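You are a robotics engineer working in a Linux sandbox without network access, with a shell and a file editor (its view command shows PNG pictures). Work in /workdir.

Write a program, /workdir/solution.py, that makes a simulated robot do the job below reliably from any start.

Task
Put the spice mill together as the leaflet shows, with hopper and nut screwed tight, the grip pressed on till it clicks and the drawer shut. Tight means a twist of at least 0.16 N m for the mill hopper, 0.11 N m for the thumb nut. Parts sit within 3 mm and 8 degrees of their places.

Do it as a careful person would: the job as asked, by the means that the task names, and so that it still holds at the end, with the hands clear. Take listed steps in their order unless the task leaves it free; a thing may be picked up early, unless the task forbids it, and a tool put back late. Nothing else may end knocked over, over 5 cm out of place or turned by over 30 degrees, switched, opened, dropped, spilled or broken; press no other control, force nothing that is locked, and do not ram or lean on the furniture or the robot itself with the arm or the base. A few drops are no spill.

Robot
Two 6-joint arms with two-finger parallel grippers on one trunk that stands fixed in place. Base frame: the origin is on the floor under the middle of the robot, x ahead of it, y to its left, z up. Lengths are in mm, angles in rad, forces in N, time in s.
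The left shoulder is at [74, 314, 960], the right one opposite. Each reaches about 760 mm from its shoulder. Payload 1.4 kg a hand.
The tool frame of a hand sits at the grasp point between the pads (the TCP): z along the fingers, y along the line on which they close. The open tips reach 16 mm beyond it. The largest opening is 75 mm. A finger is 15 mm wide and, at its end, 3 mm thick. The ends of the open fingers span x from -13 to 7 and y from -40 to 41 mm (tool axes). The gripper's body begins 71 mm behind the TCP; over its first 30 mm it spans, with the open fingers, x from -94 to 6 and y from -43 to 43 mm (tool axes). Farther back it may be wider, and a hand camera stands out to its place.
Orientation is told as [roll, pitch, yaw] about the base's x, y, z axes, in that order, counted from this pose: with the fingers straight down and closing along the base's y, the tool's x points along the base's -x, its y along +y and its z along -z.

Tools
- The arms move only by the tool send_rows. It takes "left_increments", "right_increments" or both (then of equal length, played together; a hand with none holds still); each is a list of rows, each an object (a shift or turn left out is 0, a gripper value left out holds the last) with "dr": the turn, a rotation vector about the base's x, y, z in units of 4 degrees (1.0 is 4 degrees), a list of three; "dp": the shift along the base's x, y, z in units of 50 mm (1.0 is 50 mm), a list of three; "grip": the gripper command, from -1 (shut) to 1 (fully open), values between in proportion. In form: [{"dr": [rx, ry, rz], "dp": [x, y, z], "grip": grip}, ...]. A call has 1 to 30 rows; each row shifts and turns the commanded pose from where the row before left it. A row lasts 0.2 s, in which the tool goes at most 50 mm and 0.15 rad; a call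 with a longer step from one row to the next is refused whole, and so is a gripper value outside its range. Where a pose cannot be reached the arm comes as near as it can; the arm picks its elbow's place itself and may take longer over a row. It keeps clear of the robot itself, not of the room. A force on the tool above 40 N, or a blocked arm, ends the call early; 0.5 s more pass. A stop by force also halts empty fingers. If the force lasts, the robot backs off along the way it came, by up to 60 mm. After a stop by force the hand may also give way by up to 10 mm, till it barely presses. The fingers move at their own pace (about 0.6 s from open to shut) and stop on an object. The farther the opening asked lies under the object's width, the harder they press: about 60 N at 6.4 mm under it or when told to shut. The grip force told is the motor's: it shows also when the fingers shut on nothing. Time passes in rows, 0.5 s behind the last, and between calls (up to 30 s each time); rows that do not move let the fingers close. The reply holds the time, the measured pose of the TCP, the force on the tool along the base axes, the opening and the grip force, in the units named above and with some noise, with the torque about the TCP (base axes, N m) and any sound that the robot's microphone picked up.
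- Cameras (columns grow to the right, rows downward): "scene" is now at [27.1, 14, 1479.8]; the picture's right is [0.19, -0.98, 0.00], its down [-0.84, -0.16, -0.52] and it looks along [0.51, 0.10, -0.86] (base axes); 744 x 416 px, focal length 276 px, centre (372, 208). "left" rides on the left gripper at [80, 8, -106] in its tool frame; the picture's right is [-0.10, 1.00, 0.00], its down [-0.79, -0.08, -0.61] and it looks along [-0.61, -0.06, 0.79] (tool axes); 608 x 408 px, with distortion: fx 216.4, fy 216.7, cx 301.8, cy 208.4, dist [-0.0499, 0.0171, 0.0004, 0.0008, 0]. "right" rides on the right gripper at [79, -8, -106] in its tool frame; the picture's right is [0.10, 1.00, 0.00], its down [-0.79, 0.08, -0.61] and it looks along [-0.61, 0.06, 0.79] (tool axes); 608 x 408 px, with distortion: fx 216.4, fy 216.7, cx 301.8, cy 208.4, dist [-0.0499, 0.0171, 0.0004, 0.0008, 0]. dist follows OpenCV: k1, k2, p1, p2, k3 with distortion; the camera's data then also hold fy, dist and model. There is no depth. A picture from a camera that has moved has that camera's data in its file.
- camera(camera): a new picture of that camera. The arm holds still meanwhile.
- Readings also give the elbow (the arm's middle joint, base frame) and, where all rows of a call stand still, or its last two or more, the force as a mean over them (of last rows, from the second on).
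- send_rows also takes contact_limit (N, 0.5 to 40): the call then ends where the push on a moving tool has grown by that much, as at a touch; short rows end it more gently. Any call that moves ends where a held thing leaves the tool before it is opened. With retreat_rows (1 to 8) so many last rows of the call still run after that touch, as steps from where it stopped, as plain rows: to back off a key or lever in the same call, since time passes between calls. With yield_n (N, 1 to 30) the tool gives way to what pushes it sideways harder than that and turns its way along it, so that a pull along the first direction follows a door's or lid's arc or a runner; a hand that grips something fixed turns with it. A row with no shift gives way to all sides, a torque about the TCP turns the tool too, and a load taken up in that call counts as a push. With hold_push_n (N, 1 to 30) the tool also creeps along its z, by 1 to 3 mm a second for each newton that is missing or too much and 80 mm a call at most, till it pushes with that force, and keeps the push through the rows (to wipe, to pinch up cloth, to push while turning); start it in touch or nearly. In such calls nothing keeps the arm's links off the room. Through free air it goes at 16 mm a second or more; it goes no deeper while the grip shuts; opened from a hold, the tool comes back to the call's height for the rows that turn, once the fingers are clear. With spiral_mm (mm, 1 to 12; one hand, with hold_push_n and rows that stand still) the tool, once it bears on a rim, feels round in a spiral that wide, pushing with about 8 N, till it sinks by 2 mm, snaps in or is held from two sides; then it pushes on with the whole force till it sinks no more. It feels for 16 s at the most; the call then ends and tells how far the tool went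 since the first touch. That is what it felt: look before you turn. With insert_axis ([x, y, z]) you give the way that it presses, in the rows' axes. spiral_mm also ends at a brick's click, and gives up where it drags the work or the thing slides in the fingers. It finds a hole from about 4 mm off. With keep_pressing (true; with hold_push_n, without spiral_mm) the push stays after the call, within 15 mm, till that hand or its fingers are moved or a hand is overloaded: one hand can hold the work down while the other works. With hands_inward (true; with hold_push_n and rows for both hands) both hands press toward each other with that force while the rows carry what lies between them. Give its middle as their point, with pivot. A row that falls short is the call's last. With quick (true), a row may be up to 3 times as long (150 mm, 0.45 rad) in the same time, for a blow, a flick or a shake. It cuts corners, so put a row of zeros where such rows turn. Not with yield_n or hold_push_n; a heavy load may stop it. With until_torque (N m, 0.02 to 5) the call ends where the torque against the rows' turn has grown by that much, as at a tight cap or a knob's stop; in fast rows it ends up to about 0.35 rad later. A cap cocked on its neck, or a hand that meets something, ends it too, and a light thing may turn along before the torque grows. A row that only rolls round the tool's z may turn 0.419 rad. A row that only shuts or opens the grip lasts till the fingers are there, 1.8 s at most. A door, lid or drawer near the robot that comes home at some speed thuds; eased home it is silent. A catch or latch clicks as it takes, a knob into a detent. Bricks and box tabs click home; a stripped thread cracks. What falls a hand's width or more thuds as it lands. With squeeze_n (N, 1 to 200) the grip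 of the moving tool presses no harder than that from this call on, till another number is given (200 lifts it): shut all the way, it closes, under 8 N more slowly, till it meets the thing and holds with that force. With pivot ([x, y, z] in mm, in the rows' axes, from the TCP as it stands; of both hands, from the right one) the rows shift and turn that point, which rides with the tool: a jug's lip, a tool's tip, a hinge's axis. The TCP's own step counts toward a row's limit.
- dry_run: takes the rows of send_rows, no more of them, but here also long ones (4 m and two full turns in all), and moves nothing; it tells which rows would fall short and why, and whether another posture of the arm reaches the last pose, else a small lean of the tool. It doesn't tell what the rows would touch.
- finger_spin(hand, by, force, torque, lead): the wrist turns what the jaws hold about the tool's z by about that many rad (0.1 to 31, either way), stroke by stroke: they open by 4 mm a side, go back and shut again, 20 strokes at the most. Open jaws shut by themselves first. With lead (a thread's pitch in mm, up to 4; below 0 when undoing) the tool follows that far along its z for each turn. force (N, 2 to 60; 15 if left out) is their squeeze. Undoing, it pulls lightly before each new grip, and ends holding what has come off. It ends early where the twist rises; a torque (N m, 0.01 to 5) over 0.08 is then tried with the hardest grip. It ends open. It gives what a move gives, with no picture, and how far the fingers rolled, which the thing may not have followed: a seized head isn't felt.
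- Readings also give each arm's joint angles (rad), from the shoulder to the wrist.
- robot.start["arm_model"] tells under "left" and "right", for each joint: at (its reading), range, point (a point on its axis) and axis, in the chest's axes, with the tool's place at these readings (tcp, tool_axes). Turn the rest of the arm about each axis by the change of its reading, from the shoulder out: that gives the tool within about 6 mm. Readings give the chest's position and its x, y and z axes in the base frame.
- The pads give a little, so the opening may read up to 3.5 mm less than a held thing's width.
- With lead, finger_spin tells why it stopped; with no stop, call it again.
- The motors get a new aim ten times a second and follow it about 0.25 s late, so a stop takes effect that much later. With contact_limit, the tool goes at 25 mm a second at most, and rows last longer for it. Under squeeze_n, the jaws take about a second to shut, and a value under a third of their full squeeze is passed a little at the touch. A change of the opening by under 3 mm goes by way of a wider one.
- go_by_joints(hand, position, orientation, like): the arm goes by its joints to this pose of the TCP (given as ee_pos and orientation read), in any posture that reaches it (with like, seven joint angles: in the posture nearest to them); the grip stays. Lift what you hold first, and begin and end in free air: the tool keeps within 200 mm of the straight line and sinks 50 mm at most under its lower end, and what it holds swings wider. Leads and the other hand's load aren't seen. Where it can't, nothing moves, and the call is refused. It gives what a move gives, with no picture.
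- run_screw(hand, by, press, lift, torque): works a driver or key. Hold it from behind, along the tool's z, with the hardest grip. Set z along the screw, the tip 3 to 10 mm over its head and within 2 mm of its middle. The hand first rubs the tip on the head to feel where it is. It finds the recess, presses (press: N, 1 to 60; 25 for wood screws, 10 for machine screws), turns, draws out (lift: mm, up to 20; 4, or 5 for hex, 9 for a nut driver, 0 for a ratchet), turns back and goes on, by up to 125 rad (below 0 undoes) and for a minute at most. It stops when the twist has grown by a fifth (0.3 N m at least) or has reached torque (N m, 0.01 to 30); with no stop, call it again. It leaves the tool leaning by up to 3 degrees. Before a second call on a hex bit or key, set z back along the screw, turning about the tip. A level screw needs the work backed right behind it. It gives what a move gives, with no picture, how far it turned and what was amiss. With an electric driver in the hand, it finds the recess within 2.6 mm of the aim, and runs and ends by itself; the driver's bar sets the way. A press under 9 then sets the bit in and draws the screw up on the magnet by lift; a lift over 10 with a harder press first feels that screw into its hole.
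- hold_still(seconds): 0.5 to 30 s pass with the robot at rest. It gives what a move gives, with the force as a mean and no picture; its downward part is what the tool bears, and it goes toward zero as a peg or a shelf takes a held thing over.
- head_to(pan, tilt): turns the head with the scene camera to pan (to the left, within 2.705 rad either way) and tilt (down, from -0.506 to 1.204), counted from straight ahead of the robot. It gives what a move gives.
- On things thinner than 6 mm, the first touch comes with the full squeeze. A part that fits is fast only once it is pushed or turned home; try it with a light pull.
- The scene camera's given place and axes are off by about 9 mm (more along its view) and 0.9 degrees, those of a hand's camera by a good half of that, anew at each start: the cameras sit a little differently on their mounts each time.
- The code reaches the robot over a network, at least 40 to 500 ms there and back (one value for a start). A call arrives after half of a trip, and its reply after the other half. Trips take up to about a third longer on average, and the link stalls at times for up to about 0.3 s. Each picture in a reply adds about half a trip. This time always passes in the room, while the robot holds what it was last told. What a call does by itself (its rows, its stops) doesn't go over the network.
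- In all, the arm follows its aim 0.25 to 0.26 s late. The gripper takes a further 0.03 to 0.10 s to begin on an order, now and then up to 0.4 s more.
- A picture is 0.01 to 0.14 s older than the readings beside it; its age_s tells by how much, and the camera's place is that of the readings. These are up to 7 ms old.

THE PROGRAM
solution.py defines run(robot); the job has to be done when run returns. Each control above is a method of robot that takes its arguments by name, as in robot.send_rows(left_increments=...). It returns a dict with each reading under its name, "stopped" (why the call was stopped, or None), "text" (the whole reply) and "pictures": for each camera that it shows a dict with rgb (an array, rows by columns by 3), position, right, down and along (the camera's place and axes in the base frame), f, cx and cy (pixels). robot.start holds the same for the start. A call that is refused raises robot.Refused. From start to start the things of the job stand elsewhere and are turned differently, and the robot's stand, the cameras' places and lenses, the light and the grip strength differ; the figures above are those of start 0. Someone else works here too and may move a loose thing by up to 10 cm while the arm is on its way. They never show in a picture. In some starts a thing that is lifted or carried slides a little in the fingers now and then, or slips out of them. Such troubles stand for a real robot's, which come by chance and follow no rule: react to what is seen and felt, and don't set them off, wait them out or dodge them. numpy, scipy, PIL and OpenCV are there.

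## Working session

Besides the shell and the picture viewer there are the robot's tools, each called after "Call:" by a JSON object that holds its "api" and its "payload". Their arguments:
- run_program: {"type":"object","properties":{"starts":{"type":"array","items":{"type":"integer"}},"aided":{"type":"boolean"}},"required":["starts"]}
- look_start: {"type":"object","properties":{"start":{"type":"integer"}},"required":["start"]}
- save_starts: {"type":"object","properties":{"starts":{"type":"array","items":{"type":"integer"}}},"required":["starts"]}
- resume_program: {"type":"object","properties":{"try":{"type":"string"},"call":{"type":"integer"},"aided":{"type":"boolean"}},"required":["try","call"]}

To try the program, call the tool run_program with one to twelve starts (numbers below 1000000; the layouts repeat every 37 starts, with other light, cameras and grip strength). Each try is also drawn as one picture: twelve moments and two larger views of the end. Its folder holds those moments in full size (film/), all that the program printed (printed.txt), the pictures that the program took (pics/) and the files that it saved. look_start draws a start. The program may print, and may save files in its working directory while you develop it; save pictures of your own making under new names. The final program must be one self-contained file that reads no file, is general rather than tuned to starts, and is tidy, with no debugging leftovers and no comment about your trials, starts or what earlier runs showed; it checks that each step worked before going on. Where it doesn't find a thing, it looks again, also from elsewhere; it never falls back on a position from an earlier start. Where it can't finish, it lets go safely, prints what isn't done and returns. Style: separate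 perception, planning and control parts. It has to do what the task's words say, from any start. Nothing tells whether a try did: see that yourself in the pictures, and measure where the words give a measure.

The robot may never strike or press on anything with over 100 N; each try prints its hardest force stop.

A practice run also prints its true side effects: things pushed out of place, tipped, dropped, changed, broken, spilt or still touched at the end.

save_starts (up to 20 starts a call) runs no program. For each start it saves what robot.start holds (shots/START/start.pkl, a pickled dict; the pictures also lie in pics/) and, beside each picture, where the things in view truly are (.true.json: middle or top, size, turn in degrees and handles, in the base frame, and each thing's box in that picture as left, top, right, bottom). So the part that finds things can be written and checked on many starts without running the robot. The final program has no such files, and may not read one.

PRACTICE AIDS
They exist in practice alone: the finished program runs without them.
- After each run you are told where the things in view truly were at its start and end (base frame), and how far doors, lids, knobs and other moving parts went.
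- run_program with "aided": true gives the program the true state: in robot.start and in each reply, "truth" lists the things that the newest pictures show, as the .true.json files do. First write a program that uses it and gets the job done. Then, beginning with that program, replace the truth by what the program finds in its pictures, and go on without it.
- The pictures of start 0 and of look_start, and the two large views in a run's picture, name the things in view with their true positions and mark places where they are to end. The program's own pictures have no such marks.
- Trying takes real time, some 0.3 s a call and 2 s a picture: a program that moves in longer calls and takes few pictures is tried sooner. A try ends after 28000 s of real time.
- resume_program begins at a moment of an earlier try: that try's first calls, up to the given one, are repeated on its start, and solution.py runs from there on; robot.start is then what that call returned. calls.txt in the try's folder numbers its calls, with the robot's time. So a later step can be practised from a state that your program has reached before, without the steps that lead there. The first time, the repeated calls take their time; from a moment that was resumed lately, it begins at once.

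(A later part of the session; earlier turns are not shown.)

Call:
{"api": "run_program", "payload": {"starts": [320,323,325,326,327,329,333,334,335,337,338,340], "aided": true}}

```text
start 320: the program ran to its end; ended at 1044 s after 484 calls; force stops 0; side effects: none; picture: runs/038_start320/film.png
truly, at the start (base frame, mm): spice mill case middle [505.0, 66.0, 796.0], turned -90.0 degrees; spice drawer middle [384.0, -96.0, 774.0], turned 154.0 degrees; ring burr middle [332.0, 187.0, 764.0], turned 57.0 degrees; burr spindle middle [550.0, 226.0, 814.0], turned -90.0 degrees; hopper cover middle [364.0, 274.0, 762.0], turned -132.0 degrees; thrust collar middle [638.0, 329.0, 753.0], turned 21.0 degrees; mill crank middle [518.0, -270.0, 754.0], turned -9.0 degrees; mill hopper middle [445.0, 359.0, 777.0], turned 57.0 degrees; thumb nut middle [315.0, 29.0, 762.0], turned -77.0 degrees; crank grip middle [602.0, -172.0, 771.0], turned -57.0 degrees
truly, at the end (base frame, mm): spice mill case middle [505.0, 66.0, 796.0], turned -90.0 degrees; spice drawer middle [488.0, 66.0, 786.0], turned -90.0 degrees; burr spindle middle [511.0, 65.0, 877.0], turned -98.0 degrees; hopper cover middle [510.0, 65.0, 885.0], turned -146.0 degrees; thrust collar middle [510.0, 65.0, 901.0], turned 17.0 degrees; mill crank middle [511.0, 30.0, 921.0], turned -90.0 degrees; mill hopper middle [510.0, 66.0, 854.0], turned -49.0 degrees; thumb nut middle [511.0, 64.0, 933.0], turned 170.0 degrees; crank grip middle [510.0, -6.0, 937.0], turned -6.0 degrees
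The spice mill is put together.

start 323: the program ran to its end; ended at 1134 s after 458 calls; force stops 0; side effects: none; picture: runs/038_start323/film.png
truly, at the start (base frame, mm): spice mill case middle [469.0, 102.0, 796.0], turned -90.0 degrees; spice drawer middle [478.0, -235.0, 772.0], turned 163.0 degrees; ring burr middle [484.0, 380.0, 764.0], turned 105.0 degrees; burr spindle middle [514.0, 262.0, 814.0], turned -90.0 degrees; hopper cover middle [404.0, 252.0, 762.0], turned -90.0 degrees; thrust collar middle [433.0, 335.0, 757.0], turned -109.0 degrees; mill crank middle [406.0, -158.0, 766.0], turned 41.0 degrees; mill hopper middle [378.0, 396.0, 777.0], turned -49.0 degrees; thumb nut middle [556.0, -105.0, 762.0], turned 149.0 degrees; crank grip middle [274.0, 117.0, 771.0], turned 131.0 degrees; pastry board middle [424.0, 102.0, 753.0], turned -90.0 degrees
truly, at the end (base frame, mm): spice mill case middle [470.0, 102.0, 796.0], turned -90.0 degrees; spice drawer middle [452.0, 101.0, 786.0], turned -90.0 degrees; burr spindle middle [475.0, 101.0, 877.0], turned 174.0 degrees; hopper cover middle [475.0, 101.0, 885.0], turned -97.0 degrees; thrust collar middle [475.0, 101.0, 901.0], turned -133.0 degrees; mill crank middle [476.0, 65.0, 921.0], turned -88.0 degrees; mill hopper middle [475.0, 102.0, 854.0], turned -90.0 degrees; thumb nut middle [475.0, 99.0, 933.0], turned 29.0 degrees; crank grip middle [478.0, 29.0, 936.0], turned 131.0 degrees
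Trying again: injected tumble of the crank.
The spice mill is put together.

start 325: the program ran to its end; ended at 883 s after 416 calls; force stops 0; side effects: none; picture: runs/038_start325/film.png
truly, at the start (base frame, mm): spice mill case middle [434.0, 137.0, 796.0], turned -90.0 degrees; spice drawer middle [304.0, -13.0, 774.0], turned -90.0 degrees; ring burr middle [395.0, 452.0, 764.0], turned 89.0 degrees; burr spindle middle [479.0, 297.0, 814.0], turned -90.0 degrees; hopper cover middle [267.0, 363.0, 762.0], turned 40.0 degrees; thrust collar middle [272.0, 260.0, 757.0], turned 148.0 degrees; mill crank middle [495.0, -146.0, 766.0], turned 156.0 degrees; mill hopper middle [363.0, 286.0, 777.0], turned 141.0 degrees; thumb nut middle [516.0, -42.0, 762.0], turned -153.0 degrees; crank grip middle [470.0, -62.0, 771.0], turned -124.0 degrees; pastry board middle [389.0, 137.0, 753.0], turned -90.0 degrees
truly, at the end (base frame, mm): spice mill case middle [434.0, 137.0, 796.0], turned -90.0 degrees; spice drawer middle [416.0, 137.0, 786.0], turned -89.0 degrees; hopper cover middle [439.0, 136.0, 885.0], turned -68.0 degrees; thrust collar middle [439.0, 136.0, 901.0], turned -176.0 degrees; mill crank middle [439.0, 100.0, 922.0], turned -90.0 degrees; mill hopper middle [439.0, 137.0, 854.0], turned 111.0 degrees; thumb nut middle [439.0, 135.0, 933.0], turned 117.0 degrees; crank grip middle [439.0, 65.0, 937.0], turned -86.0 degrees
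Trying again: injected tumble of the cover.
The spice mill is put together.

start 326: the program ran to its end; ended at 1116 s after 523 calls; force stops 0; side effects: none; picture: runs/038_start326/film.png
truly, at the start (base frame, mm): spice mill case middle [505.0, 66.0, 796.0], turned -90.0 degrees; spice drawer middle [380.0, -66.0, 774.0], turned -17.0 degrees; ring burr middle [583.0, 294.0, 764.0], turned -78.0 degrees; burr spindle middle [550.0, 226.0, 814.0], turned -90.0 degrees; hopper cover middle [366.0, 146.0, 762.0], turned -148.0 degrees; thrust collar middle [378.0, 225.0, 757.0], turned 127.0 degrees; mill crank middle [431.0, -226.0, 766.0], turned 39.0 degrees; mill hopper middle [436.0, 267.0, 777.0], turned 57.0 degrees; thumb nut middle [313.0, -182.0, 762.0], turned -6.0 degrees; crank grip middle [610.0, -163.0, 771.0], turned 162.0 degrees; pastry board middle [460.0, 66.0, 753.0], turned -90.0 degrees
truly, at the end (base frame, mm): spice mill case middle [505.0, 66.0, 796.0], turned -90.0 degrees; spice drawer middle [488.0, 66.0, 786.0], turned -90.0 degrees; burr spindle middle [511.0, 65.0, 877.0], turned 172.0 degrees; hopper cover middle [510.0, 65.0, 885.0], turned -125.0 degrees; thrust collar middle [510.0, 65.0, 901.0], turned 104.0 degrees; mill crank middle [511.0, 30.0, 921.0], turned -90.0 degrees; mill hopper middle [510.0, 66.0, 854.0], turned 32.0 degrees; thumb nut middle [511.0, 64.0, 933.0], turned -81.0 degrees; crank grip middle [511.0, -6.0, 937.0], turned -158.0 degrees
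Trying again: injected tumble of the drawer.
The spice mill is put together.

start 327: the program ran to its end; ended at 522 s after 279 calls; force stops 0; side effects: mill crank is still touched; picture: runs/038_start327/film.png
truly, at the start (base frame, mm): spice mill case middle [505.0, 137.0, 796.0], turned -90.0 degrees; spice drawer middle [558.0, -65.0, 774.0], turned -165.0 degrees; ring burr middle [552.0, 487.0, 752.0], turned 16.0 degrees; burr spindle middle [550.0, 297.0, 814.0], turned -90.0 degrees; hopper cover middle [394.0, 292.0, 762.0], turned -18.0 degrees; thrust collar middle [383.0, 471.0, 754.0], turned -178.0 degrees; mill crank middle [350.0, -195.0, 763.0], turned 144.0 degrees; mill hopper middle [472.0, 414.0, 777.0], turned -134.0 degrees; thumb nut middle [422.0, -211.0, 751.0], turned -33.0 degrees; crank grip middle [522.0, -165.0, 771.0], turned -24.0 degrees; pastry board middle [460.0, 137.0, 753.0], turned -90.0 degrees
truly, at the end (base frame, mm): spice mill case middle [505.0, 137.0, 796.0], turned -90.0 degrees; spice drawer middle [487.0, 138.0, 786.0], turned -90.0 degrees; burr spindle middle [510.0, 138.0, 876.0], turned -105.0 degrees; hopper cover middle [510.0, 138.0, 885.0], turned -41.0 degrees; thrust collar middle [510.0, 138.0, 901.0], turned 149.0 degrees; mill crank middle [227.0, -498.0, 990.0], turned -179.0 degrees; mill hopper middle [510.0, 137.0, 854.0], turned -170.0 degrees; thumb nut middle [422.0, -211.0, 751.0], turned -33.0 degrees; crank grip middle [522.0, -165.0, 771.0], turned -24.0 degrees
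Trying again: the fingers shut to 0.0 mm on the cover.
Trying again: a pose is out of reach.
Not finished: no place to put the crank down. Not done: crank, thumb nut, grip.

start 329: the program ran to its end; ended at 1229 s after 479 calls; force stops 0; side effects: none; picture: runs/038_start329/film.png
truly, at the start (base frame, mm): spice mill case middle [434.0, -75.0, 796.0], turned -90.0 degrees; spice drawer middle [299.0, -404.0, 772.0], turned -58.0 degrees; ring burr middle [537.0, 228.0, 764.0], turned -179.0 degrees; burr spindle middle [479.0, 85.0, 814.0], turned -90.0 degrees; hopper cover middle [301.0, 231.0, 762.0], turned 132.0 degrees; thrust collar middle [289.0, -29.0, 757.0], turned 156.0 degrees; mill crank middle [462.0, -410.0, 757.0], turned -180.0 degrees; mill hopper middle [398.0, 145.0, 777.0], turned -91.0 degrees; thumb nut middle [474.0, -225.0, 762.0], turned -103.0 degrees; crank grip middle [269.0, -120.0, 771.0], turned -159.0 degrees; pastry board middle [389.0, -75.0, 753.0], turned -90.0 degrees; mill leaflet middle [698.0, -75.0, 873.0], turned -87.0 degrees
truly, at the end (base frame, mm): spice mill case middle [434.0, -75.0, 796.0], turned -90.0 degrees; spice drawer middle [416.0, -75.0, 786.0], turned -91.0 degrees; hopper cover middle [439.0, -76.0, 885.0], turned 93.0 degrees; thrust collar middle [439.0, -76.0, 901.0], turned 168.0 degrees; mill crank middle [439.0, -111.0, 922.0], turned -91.0 degrees; mill hopper middle [439.0, -75.0, 854.0], turned -118.0 degrees; thumb nut middle [439.0, -77.0, 933.0], turned 170.0 degrees; crank grip middle [438.0, -147.0, 937.0], turned -173.0 degrees
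The spice mill is put together.

start 333: the program ran to its end; ended at 1251 s after 594 calls; force stops 0; side effects: none; picture: runs/038_start333/film.png
truly, at the start (base frame, mm): spice mill case middle [469.0, 102.0, 796.0], turned -90.0 degrees; spice drawer middle [375.0, -104.0, 774.0], turned 106.0 degrees; ring burr middle [568.0, 323.0, 764.0], turned 32.0 degrees; burr spindle middle [514.0, 262.0, 814.0], turned -90.0 degrees; hopper cover middle [573.0, 419.0, 762.0], turned 40.0 degrees; thrust collar middle [273.0, 277.0, 757.0], turned -122.0 degrees; mill crank middle [427.0, -213.0, 766.0], turned 162.0 degrees; mill hopper middle [397.0, 443.0, 772.0], turned -97.0 degrees; thumb nut middle [500.0, -77.0, 762.0], turned 115.0 degrees; crank grip middle [585.0, -146.0, 771.0], turned -167.0 degrees
truly, at the end (base frame, mm): spice mill case middle [470.0, 102.0, 796.0], turned -90.0 degrees; spice drawer middle [452.0, 103.0, 786.0], turned -91.0 degrees; hopper cover middle [475.0, 102.0, 885.0], turned 10.0 degrees; thrust collar middle [474.0, 101.0, 901.0], turned -61.0 degrees; mill crank middle [474.0, 66.0, 921.0], turned -91.0 degrees; mill hopper middle [475.0, 102.0, 854.0], turned 140.0 degrees; thumb nut middle [474.0, 100.0, 933.0], turned 25.0 degrees; crank grip middle [473.0, 30.0, 936.0], turned -101.0 degrees
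Trying again: the hopper slipped out of the fingers.
Trying again: the crank doesn't go down to its seat.
The spice mill is put together.

start 334: the program ran to its end; ended at 912 s after 457 calls; force stops 0; side effects: none; picture: runs/038_start334/film.png
truly, at the start (base frame, mm): spice mill case middle [469.0, 173.0, 796.0], turned -90.0 degrees; spice drawer middle [340.0, 23.0, 774.0], turned -90.0 degrees; ring burr middle [424.0, 320.0, 764.0], turned 58.0 degrees; burr spindle middle [514.0, 333.0, 814.0], turned -90.0 degrees; hopper cover middle [321.0, 482.0, 762.0], turned 175.0 degrees; thrust collar middle [361.0, 301.0, 757.0], turned -175.0 degrees; mill crank middle [507.0, -33.0, 766.0], turned -167.0 degrees; mill hopper middle [435.0, 429.0, 777.0], turned -70.0 degrees; thumb nut middle [346.0, 238.0, 762.0], turned -39.0 degrees; crank grip middle [310.0, -142.0, 771.0], turned 152.0 degrees; pastry board middle [424.0, 173.0, 753.0], turned -90.0 degrees
truly, at the end (base frame, mm): spice mill case middle [470.0, 172.0, 796.0], turned -90.0 degrees; spice drawer middle [452.0, 172.0, 786.0], turned -90.0 degrees; hopper cover middle [475.0, 171.0, 885.0], turned 95.0 degrees; thrust collar middle [475.0, 171.0, 901.0], turned 162.0 degrees; mill crank middle [475.0, 136.0, 921.0], turned -90.0 degrees; mill hopper middle [475.0, 172.0, 854.0], turned -109.0 degrees; thumb nut middle [475.0, 170.0, 933.0], turned -135.0 degrees; crank grip middle [475.0, 100.0, 936.0], turned 132.0 degrees
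The spice mill is put together.

start 335: the program ran to its end; ended at 1135 s after 566 calls; force stops 0; side effects: none; picture: runs/038_start335/film.png
truly, at the start (base frame, mm): spice mill case middle [511.0, -76.0, 796.0], turned -89.0 degrees; spice drawer middle [357.0, -409.0, 772.0], turned -40.0 degrees; ring burr middle [349.0, 216.0, 764.0], turned 104.0 degrees; burr spindle middle [554.0, 84.0, 814.0], turned -89.0 degrees; hopper cover middle [356.0, -29.0, 762.0], turned -137.0 degrees; thrust collar middle [471.0, 181.0, 757.0], turned 30.0 degrees; mill crank middle [576.0, -267.0, 766.0], turned 106.0 degrees; mill hopper middle [433.0, 104.0, 777.0], turned 144.0 degrees; thumb nut middle [343.0, -117.0, 762.0], turned -56.0 degrees; crank grip middle [464.0, -304.0, 771.0], turned -83.0 degrees; pastry board middle [466.0, -77.0, 753.0], turned -89.0 degrees
truly, at the end (base frame, mm): spice mill case middle [512.0, -76.0, 796.0], turned -89.0 degrees; spice drawer middle [494.0, -76.0, 786.0], turned -89.0 degrees; hopper cover middle [517.0, -77.0, 885.0], turned -144.0 degrees; thrust collar middle [517.0, -78.0, 901.0], turned 1.0 degrees; mill crank middle [517.0, -113.0, 921.0], turned -89.0 degrees; mill hopper middle [517.0, -76.0, 854.0], turned 125.0 degrees; thumb nut middle [517.0, -79.0, 933.0], turned -153.0 degrees; crank grip middle [518.0, -149.0, 936.0], turned -14.0 degrees
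The spice mill is put together.

start 337: the program ran to its end; ended at 1328 s after 604 calls; force stops 0; side effects: none; picture: runs/038_start337/film.png
truly, at the start (base frame, mm): spice mill case middle [469.0, 31.0, 796.0], turned -90.0 degrees; spice drawer middle [355.0, -150.0, 774.0], turned 74.0 degrees; ring burr middle [508.0, 340.0, 764.0], turned 40.0 degrees; burr spindle middle [514.0, 191.0, 814.0], turned -90.0 degrees; hopper cover middle [355.0, 175.0, 762.0], turned -13.0 degrees; thrust collar middle [508.0, 424.0, 746.0], turned 37.0 degrees; mill crank middle [571.0, -189.0, 766.0], turned 155.0 degrees; mill hopper middle [431.0, 238.0, 777.0], turned -107.0 degrees; thumb nut middle [462.0, -284.0, 762.0], turned 68.0 degrees; crank grip middle [467.0, -212.0, 771.0], turned 178.0 degrees
truly, at the end (base frame, mm): spice mill case middle [470.0, 31.0, 796.0], turned -90.0 degrees; spice drawer middle [452.0, 31.0, 786.0], turned -90.0 degrees; hopper cover middle [476.0, 30.0, 885.0], turned -34.0 degrees; thrust collar middle [475.0, 29.0, 901.0], turned -9.0 degrees; mill crank middle [476.0, -6.0, 921.0], turned -90.0 degrees; mill hopper middle [475.0, 31.0, 854.0], turned -124.0 degrees; thumb nut middle [476.0, 28.0, 933.0], turned -9.0 degrees; crank grip middle [476.0, -42.0, 936.0], turned -134.0 degrees
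Trying again: the drawer slipped out of the fingers.
Trying again: injected tumble of the crank.
The spice mill is put together.

start 338: the program ran to its end; ended at 993 s after 479 calls; force stops 0; side effects: none; picture: runs/038_start338/film.png
truly, at the start (base frame, mm): spice mill case middle [511.0, 63.0, 796.0], turned -90.0 degrees; spice drawer middle [407.0, -132.0, 774.0], turned 38.0 degrees; ring burr middle [593.0, 373.0, 764.0], turned -164.0 degrees; burr spindle middle [556.0, 223.0, 814.0], turned -90.0 degrees; hopper cover middle [346.0, 176.0, 762.0], turned -34.0 degrees; thrust collar middle [452.0, 416.0, 746.0], turned 90.0 degrees; mill crank middle [544.0, -128.0, 766.0], turned -176.0 degrees; mill hopper middle [512.0, 303.0, 777.0], turned -65.0 degrees; thumb nut middle [531.0, -240.0, 762.0], turned -118.0 degrees; crank grip middle [360.0, -197.0, 771.0], turned -139.0 degrees
truly, at the end (base frame, mm): spice mill case middle [512.0, 63.0, 796.0], turned -90.0 degrees; spice drawer middle [494.0, 62.0, 786.0], turned -90.0 degrees; burr spindle middle [517.0, 62.0, 877.0], turned -96.0 degrees; hopper cover middle [517.0, 62.0, 885.0], turned -27.0 degrees; thrust collar middle [517.0, 62.0, 901.0], turned -3.0 degrees; mill crank middle [518.0, 26.0, 921.0], turned -88.0 degrees; mill hopper middle [517.0, 63.0, 854.0], turned -98.0 degrees; thumb nut middle [517.0, 61.0, 933.0], turned 83.0 degrees; crank grip middle [519.0, -10.0, 936.0], turned -119.0 degrees
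Trying again: injected tumble of the cover.
The spice mill is put together.

start 340: the program ran to its end; ended at 1060 s after 554 calls; force stops 0; side effects: none; picture: runs/038_start340/film.png
truly, at the start (base frame, mm): spice mill case middle [469.0, 31.0, 796.0], turned -90.0 degrees; spice drawer middle [507.0, -304.0, 772.0], turned 130.0 degrees; ring burr middle [292.0, 268.0, 764.0], turned -51.0 degrees; burr spindle middle [514.0, 191.0, 814.0], turned -90.0 degrees; hopper cover middle [464.0, 365.0, 758.0], turned 100.0 degrees; thrust collar middle [377.0, 358.0, 753.0], turned -28.0 degrees; mill crank middle [329.0, 96.0, 766.0], turned 54.0 degrees; mill hopper middle [366.0, 221.0, 777.0], turned 166.0 degrees; thumb nut middle [337.0, -301.0, 750.0], turned -35.0 degrees; crank grip middle [424.0, -167.0, 771.0], turned -19.0 degrees; pastry board middle [424.0, 31.0, 753.0], turned -90.0 degrees
truly, at the end (base frame, mm): spice mill case middle [470.0, 31.0, 796.0], turned -90.0 degrees; spice drawer middle [452.0, 31.0, 786.0], turned -90.0 degrees; hopper cover middle [475.0, 30.0, 885.0], turned 50.0 degrees; thrust collar middle [475.0, 29.0, 901.0], turned -162.0 degrees; mill crank middle [476.0, -6.0, 921.0], turned -89.0 degrees; mill hopper middle [475.0, 31.0, 854.0], turned 117.0 degrees; thumb nut middle [475.0, 28.0, 933.0], turned -153.0 degrees; crank grip middle [476.0, -42.0, 936.0], turned 36.0 degrees
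Trying again: the cover slipped out of the fingers.
The spice mill is put together.
```

```bash
cd /workdir && grep -v '^[23]' runs/038_start327/log.txt | cut -c3-200 | tail -60; grep -h "VICTIM\|TUMBLE" runs/038*/log.txt
```

```text
 193s c81 #21 drawer out 36.2 way 9 F [-0.8, 0.0, -0.6]
 200s c87 #22 mill 0.79 [ 0.8 -1.3  0.8] [-0.05  0.03  0.3 ]
 200s c87 #22 knob left gap 34 p45 left 0: seen 0.64 [ -1.2 -88.9  12.8], thought out 36.2
 206s c92 #22 picked gap 16.6 miss [1.3 0.9 0.8]
 209s c93 #22 pushed: out 3.4 F [-7.0, 0.6, 3.4]
 217s c98 #23 MOVE ring burr left mount hold (0, 0, 20) pitch 30>30 gap 60 cost 0.5 to [516. 138. 828.]
 223s c101 #24 close ring burr 0.61 (0.76) at [561. 487. 752.] tilt 0 |true err [ 3.6 -1.3  0.5] tilt 0
 228s c104 #24 picked gap 40.9 miss [ 0.3 -0.9  0.8]
 229s c105 #24 NO TUMBLE POSSIBLE
 234s c109 #25 held 0.73 [-1.3 -0.1  0.3] [ 0.3  0.4 -0. ]; wide 0.73 [-0.9 -0.1  0.1] [ 0.5 -0.2 -2.3] |true err [ 1.  -1.4  2. ] tilt 0 own tilt 0.4
 234s c109 #25 mill 0.81 [-0.8 -0.6  1.8] [ 0.06 -0.14  0.1 ]
 237s c111 #25   lower (0, 0): -0.4 F [-1.6, 0.6, 3.9]
 240s c114 #26 mill 0.75 [-0.8 -0.8  1.8] [ 0.01 -0.13 -0.06]
 240s c114 #26 VERIFY ring burr 0.50 off [-0.   0.4  0.2] tilt 0.7 |true foot 76.0 (seat 76.3) tilt 0
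 245s c116 #27 MOVE spindle left mount hold (0, 0, 70) pitch 30>30 gap 28 cost 0.1 to [516. 138. 820.]
 252s c120 #28 close spindle 0.61 (0.72) at [557. 298. 814.] tilt 1 |true err [ 1.  -0.1  0.5] tilt 0
 256s c124 #28 picked gap 8.5 miss [-0.8  0.1  0.5]
 261s c129 #29 held 0.67 [-0.2 -0.4  2.2] [ 0.4 -0.2  0. ]; wide 0.69 [ 2.5 -0.5  1.9] [0.6 3.6 0. ] |true err [ 0.3 -1.3  2.4] tilt 0 own tilt 0.4
 261s c129 #29 mill 0.82 [-0.9 -0.5  2. ] [-0.    0.01  0.08]
 266s c133 #29   lower (0, 0): -0.6 F [0.3, -0.3, 5.6]
 270s c136 #30 mill 0.80 [-0.4  0.2  1.4] [ 0.02 -0.07  0.22]
 270s c136 #30 VERIFY spindle 0.54 off [-0.2  0.5  0.2] tilt 0.2 |true foot 68.0 (seat 68.3) tilt 0
 274s c138 #31 MOVE hopper left mount hold (0, 0, 38) pitch 30>30 gap 75 cost 2.1 to [516. 138. 829.]
 279s c141 #32 close hopper 0.80 (0.77) at [479. 415. 778.] tilt 0 |true err [ 1.  -0.4  0.6] tilt 0
 284s c144 #32 picked gap 57.3 miss [-0.6 -0.1  0.3]
 290s c149 #33 held 0.80 [-0.8 -0.2 -0.1] [-0.   0.4  0. ]; wide 0.80 [-0.8 -0.3 -0.1] [-0.   0.4  2.3] |true err [-0.4 -1.9  2.8] tilt 1 own tilt 1.0
 290s c149 #33 mill 0.82 [-1.2 -0.9  2.1] [-0.01  0.   -0.  ]
 301s c157 #33   lower (0, 0): 5.0 F [-1.3, 0.7, 3.6]
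 301s c157 #33 strokes -1.40 1.26
 371s c179 #33   stroke 1.94 h -3.5 M -0.15 STOP
 385s c197 #33 TIGHT 2.01 turns [0.11, 0.14, 0.22, 0.18, 0.21, 0.16, 0.2, 0.23, 0.26, 0.26, 0.28, 0.28, 0.26, 0.22, 0.37, 0.59]
 394s c202 #34 MOVE cover left mount hold (0, 0, 18) pitch 30>30 gap 39 cost 0.3 to [516. 138. 874.]
 400s c205 #35 close cover 0.83 (0.80) at [408. 302. 763.] tilt 0 |true err [-11.7 -15.5   0.3] tilt 1
 405s c209 #35 SETBACK the fingers shut to 0.0 mm on the cover
 411s c213 #36 MOVE cover left mount hold (0, 0, 18) pitch 30>30 gap 39 cost 0.3 to [516. 138. 874.]
 416s c216 #37 close cover 0.21 (0.20) at [408. 300. 763.] tilt 0 |true err [-25.9 -35.5   1.1] tilt 0
 416s c216 #37 RIVAL cover 0.82 (0.80) at [435. 335. 763.] tilt 0 |true err [1.2 0.  0.8] tilt 0
 421s c218 #38 MOVE cover left mount hold (0, 0, 18) pitch 30>30 gap 39 cost 0.3 to [516. 138. 874.]
 426s c220 #39 close cover 0.84 (0.81) at [435. 335. 763.] tilt 0 |true err [ 1.5 -0.4  0.9] tilt 0
 430s c224 #39 picked gap 20.7 miss [-0.5  0.3  0.3]
 437s c229 #40 held 0.80 [-0.3 -0.4 -0.6] [ 0.1 -0.1 -0. ]; wide 0.80 [-0.3 -0.4 -0.5] [ 0.2 -0.1  2. ] |true err [ 1.1 -1.2  2.5] tilt 1 own tilt 0.1
 437s c229 #40 mill 0.76 [-1.  -0.6  2.5] [ 0.08  0.09 -0.24]
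 444s c234 #40   lower (0, 0): -1.0 F [-1.3, 0.0, 0.4]
 447s c237 #41 mill 0.77 [-0.4  0.   2.3] [0.11 0.1  0.04]
 447s c237 #41 VERIFY cover 0.78 off [-0.2  0.5  0.2] tilt 0.5 |true foot 122.0 (seat 122.5) tilt 0
 453s c240 #42 MOVE collar left mount hold (0, 0, 8) pitch -30>60 gap 47 cost 1.7 to [516. 138. 895.]
 459s c243 #43 close collar 0.77 (0.88) at [388. 471. 755.] tilt 90 |true err [-0.9 -1.2  0.7] tilt 90
 465s c248 #43 picked gap 28.6 miss [-1.2 -1.1 -1.7]
 474s c253 #44 held 0.86 [-1.8  0.1  0.6] [0.  0.7 0. ]; wide 0.86 [-2.2  0.8  0.6] [-0.1  0.7 -2.2] |true err [ 1.1 -1.4  2.5] tilt 0 own tilt 0.4
 474s c253 #44 mill 0.74 [ 0.4 -0.4  2.5] [0.01 0.17 0.24]
 479s c258 #44   lower (0, 0): -0.1 F [0.2, -0.6, 1.5]
 482s c261 #45 mill 0.70 [-0.8 -2.   2. ] [-0.    0.05  0.01]
 482s c261 #45 VERIFY collar 0.79 off [-0.8  0.2  0.5] tilt 1.6 |true foot 143.0 (seat 143.3) tilt 0
 488s c264 #46 MOVE crank right mount hold (42, 0, 8) pitch 50>60 gap 29 cost 4.8 to [516. 138. 908.]
 498s c267 #47 close crank 0.57 (0.75) at [ 350. -196.  765.] tilt 17 |true err [-4.  -1.7  2.1] tilt 17 dyaw 0.1
 504s c271 #47 picked gap 10.9 miss [-1.1 -0.2 -0.9]
 513s c276 #48 held 0.36 [-1.  -0.  -0.1] [-0.1 -1.1  0. ]; wide 0.42 [-8.7 -2.7 36.3] [  0.1 -16.3  -0.4] |true err [-0.4 -1.   3.8] tilt 1 dyaw -0.0 own tilt 0.8
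 513s c276 #48 mill 0.79 [-0.7  1.4  2.5] [-0.17 -0.05  0.18]
 513s c276 #48 SETBACK a pose is out of reach
 522s c279 #48 END cpu 107 rss 259
1  142s c53 #17 VICTIM crank
1  564s c272 #46 NO TUMBLE POSSIBLE
1  166s c53 #17 VICTIM crank
1  597s c259 #46 INJECTED TUMBLE crank ang -1.35 h 70
1  148s c52 #17 VICTIM cover
1  408s c186 #32 INJECTED TUMBLE cover ang 1.35 h 45
1  149s c54 #17 VICTIM drawer
1  186s c73 #20 INJECTED TUMBLE drawer ang -1.10 h 70
1  148s c54 #17 VICTIM ring burr
1  229s c105 #24 NO TUMBLE POSSIBLE
1  174s c53 #17 VICTIM grip
1  211s c70 #20 NO TUMBLE POSSIBLE
1  161s c51 #17 VICTIM thumb nut
1  908s c459 #67 NO TUMBLE POSSIBLE
1  145s c53 #17 VICTIM spindle
1  265s c130 #30 NO TUMBLE POSSIBLE
1  150s c53 #17 VICTIM spindle
1  304s c140 #31 NO TUMBLE POSSIBLE
1  193s c67 #21 VICTIM crank
1  650s c296 #52 INJECTED TUMBLE crank ang -1.35 h 70
1  138s c52 #17 VICTIM cover
1  428s c206 #35 INJECTED TUMBLE cover ang 0.90 h 70
1  152s c54 #17 VICTIM spindle
1  293s c141 #32 NO TUMBLE POSSIBLE
```

View /workdir/runs/038_start327/film.png

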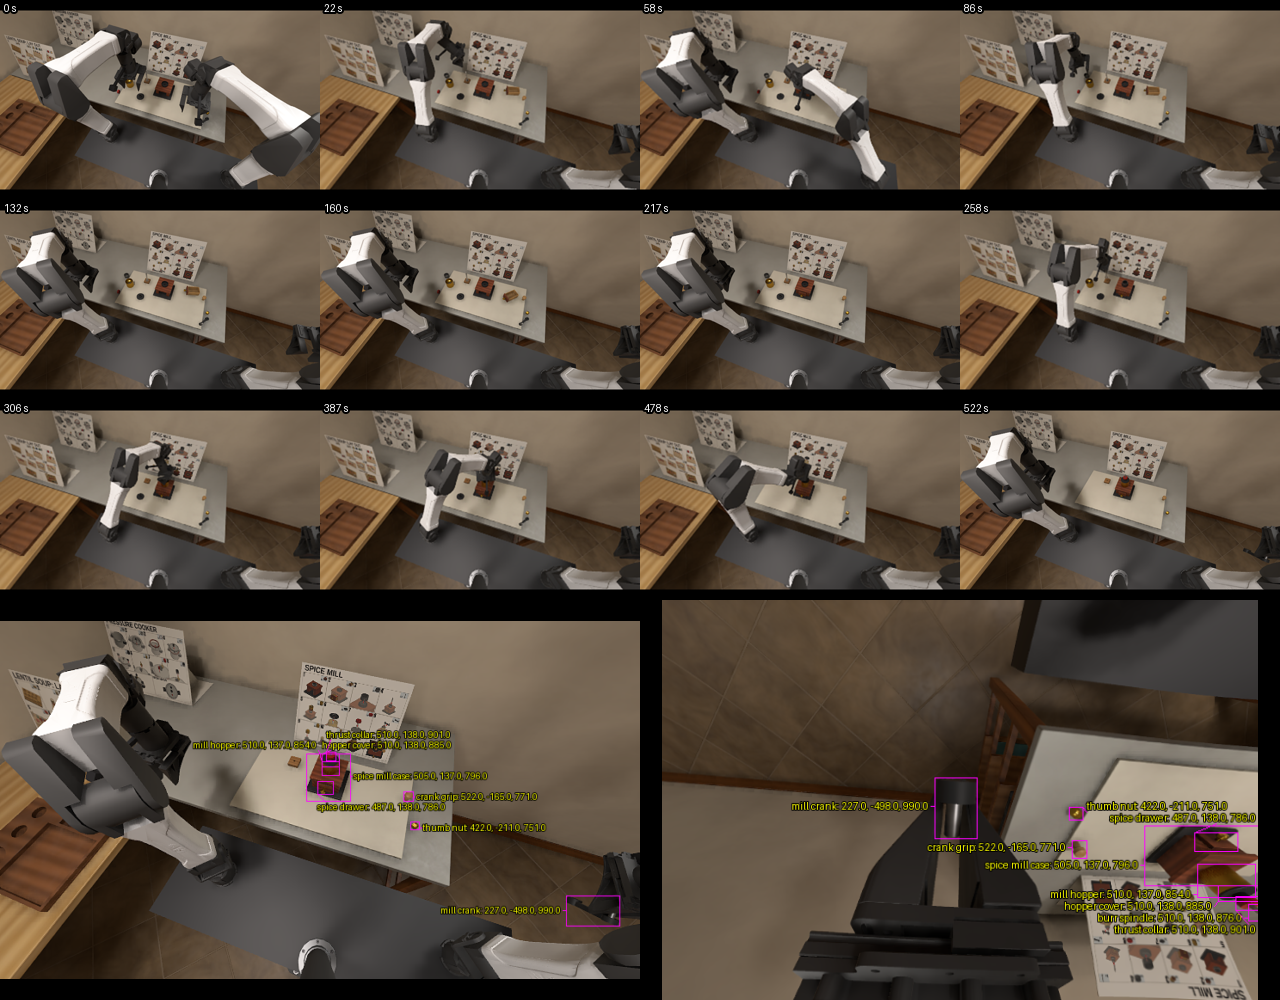

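```bash
cd /workdir/dev && cat rp.py && python3 rp.py ../v/a.png 2 640 full 038_start327:47,48
```

```text
"""offline replay of view_NNN.pkl"""
from lib import *
import lib,pickle,glob,os,time
from sv import tile
from data import draw,label,NAMES
np.set_printoptions(precision=2,suppress=True,linewidth=170)
BY={p.name:p for p in PARTS}
def rundir(run): return glob.glob(f'/workdir/runs/{run}*')[0] if '_' not in run else f'/workdir/runs/{run}'
def get(run,i):
    d=pickle.load(open(f'{rundir(run)}/view_{i:03d}.pkl','rb'))
    v=View(d['pic']);v.frame=d['frame'];v.balls=d['balls']
    if d['cam']!='scene': v.own_hand=[(hand_shape(round(d['gap'])),inv(d['arms'][d['cam']]['mount']))]
    W=World();W.board,W.case,W.crank_turn=d['board'],d['case'],d['turn']
    W.loose={BY[n]:Fit(f[0],floor=f[1],play=f[2]) for n,f in d['loose'].items()};W.mounted={BY[n]:f for n,f in d['mounted'].items()}
    v.balance(W.board,d['white'])
    return v,W,d
def held(d):
    return [(BY[a['part']].shape,a['pose']@inv(a['grasp'])) for a in d['arms'].values() if a['part']]
if __name__=='__main__':
    import sys
    # rp.py out cols size mode run:idx,...   mode: full | mill | raw
    out,cols,size,mode=sys.argv[1],int(sys.argv[2]),int(sys.argv[3]),sys.argv[4];ims=[]
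    for a in sys.argv[5:]:
        run,idx=a.split(':')
        for t in idx.split(','):
            for i in range(int(t.split('-')[0]),int(t.split('-')[-1])+1):
                v,W,d=get(run,i)
                th=[t for t in W.things() if t[0] is not LEAFLET]+held(d)
                if mode=='raw': im=draw(v,[],size,False)
                elif mode=='full': im=draw(v,th,size,False)
                elif mode=='mill': im=draw(v,[(CASE,W.case)]+[(p.shape,W.case@f) for p,f in W.mounted.items()]+held(d),size)
                elif mode=='held': im=draw(v,held(d),size,pad=25)
                else: im=draw(v,[(BY[mode].shape,W.loose[BY[mode]].frame)],size,pad=30)
                ims.append(label(im,f'{run} {i} {d["cam"]}'))
    tile(ims,cols,out)
```

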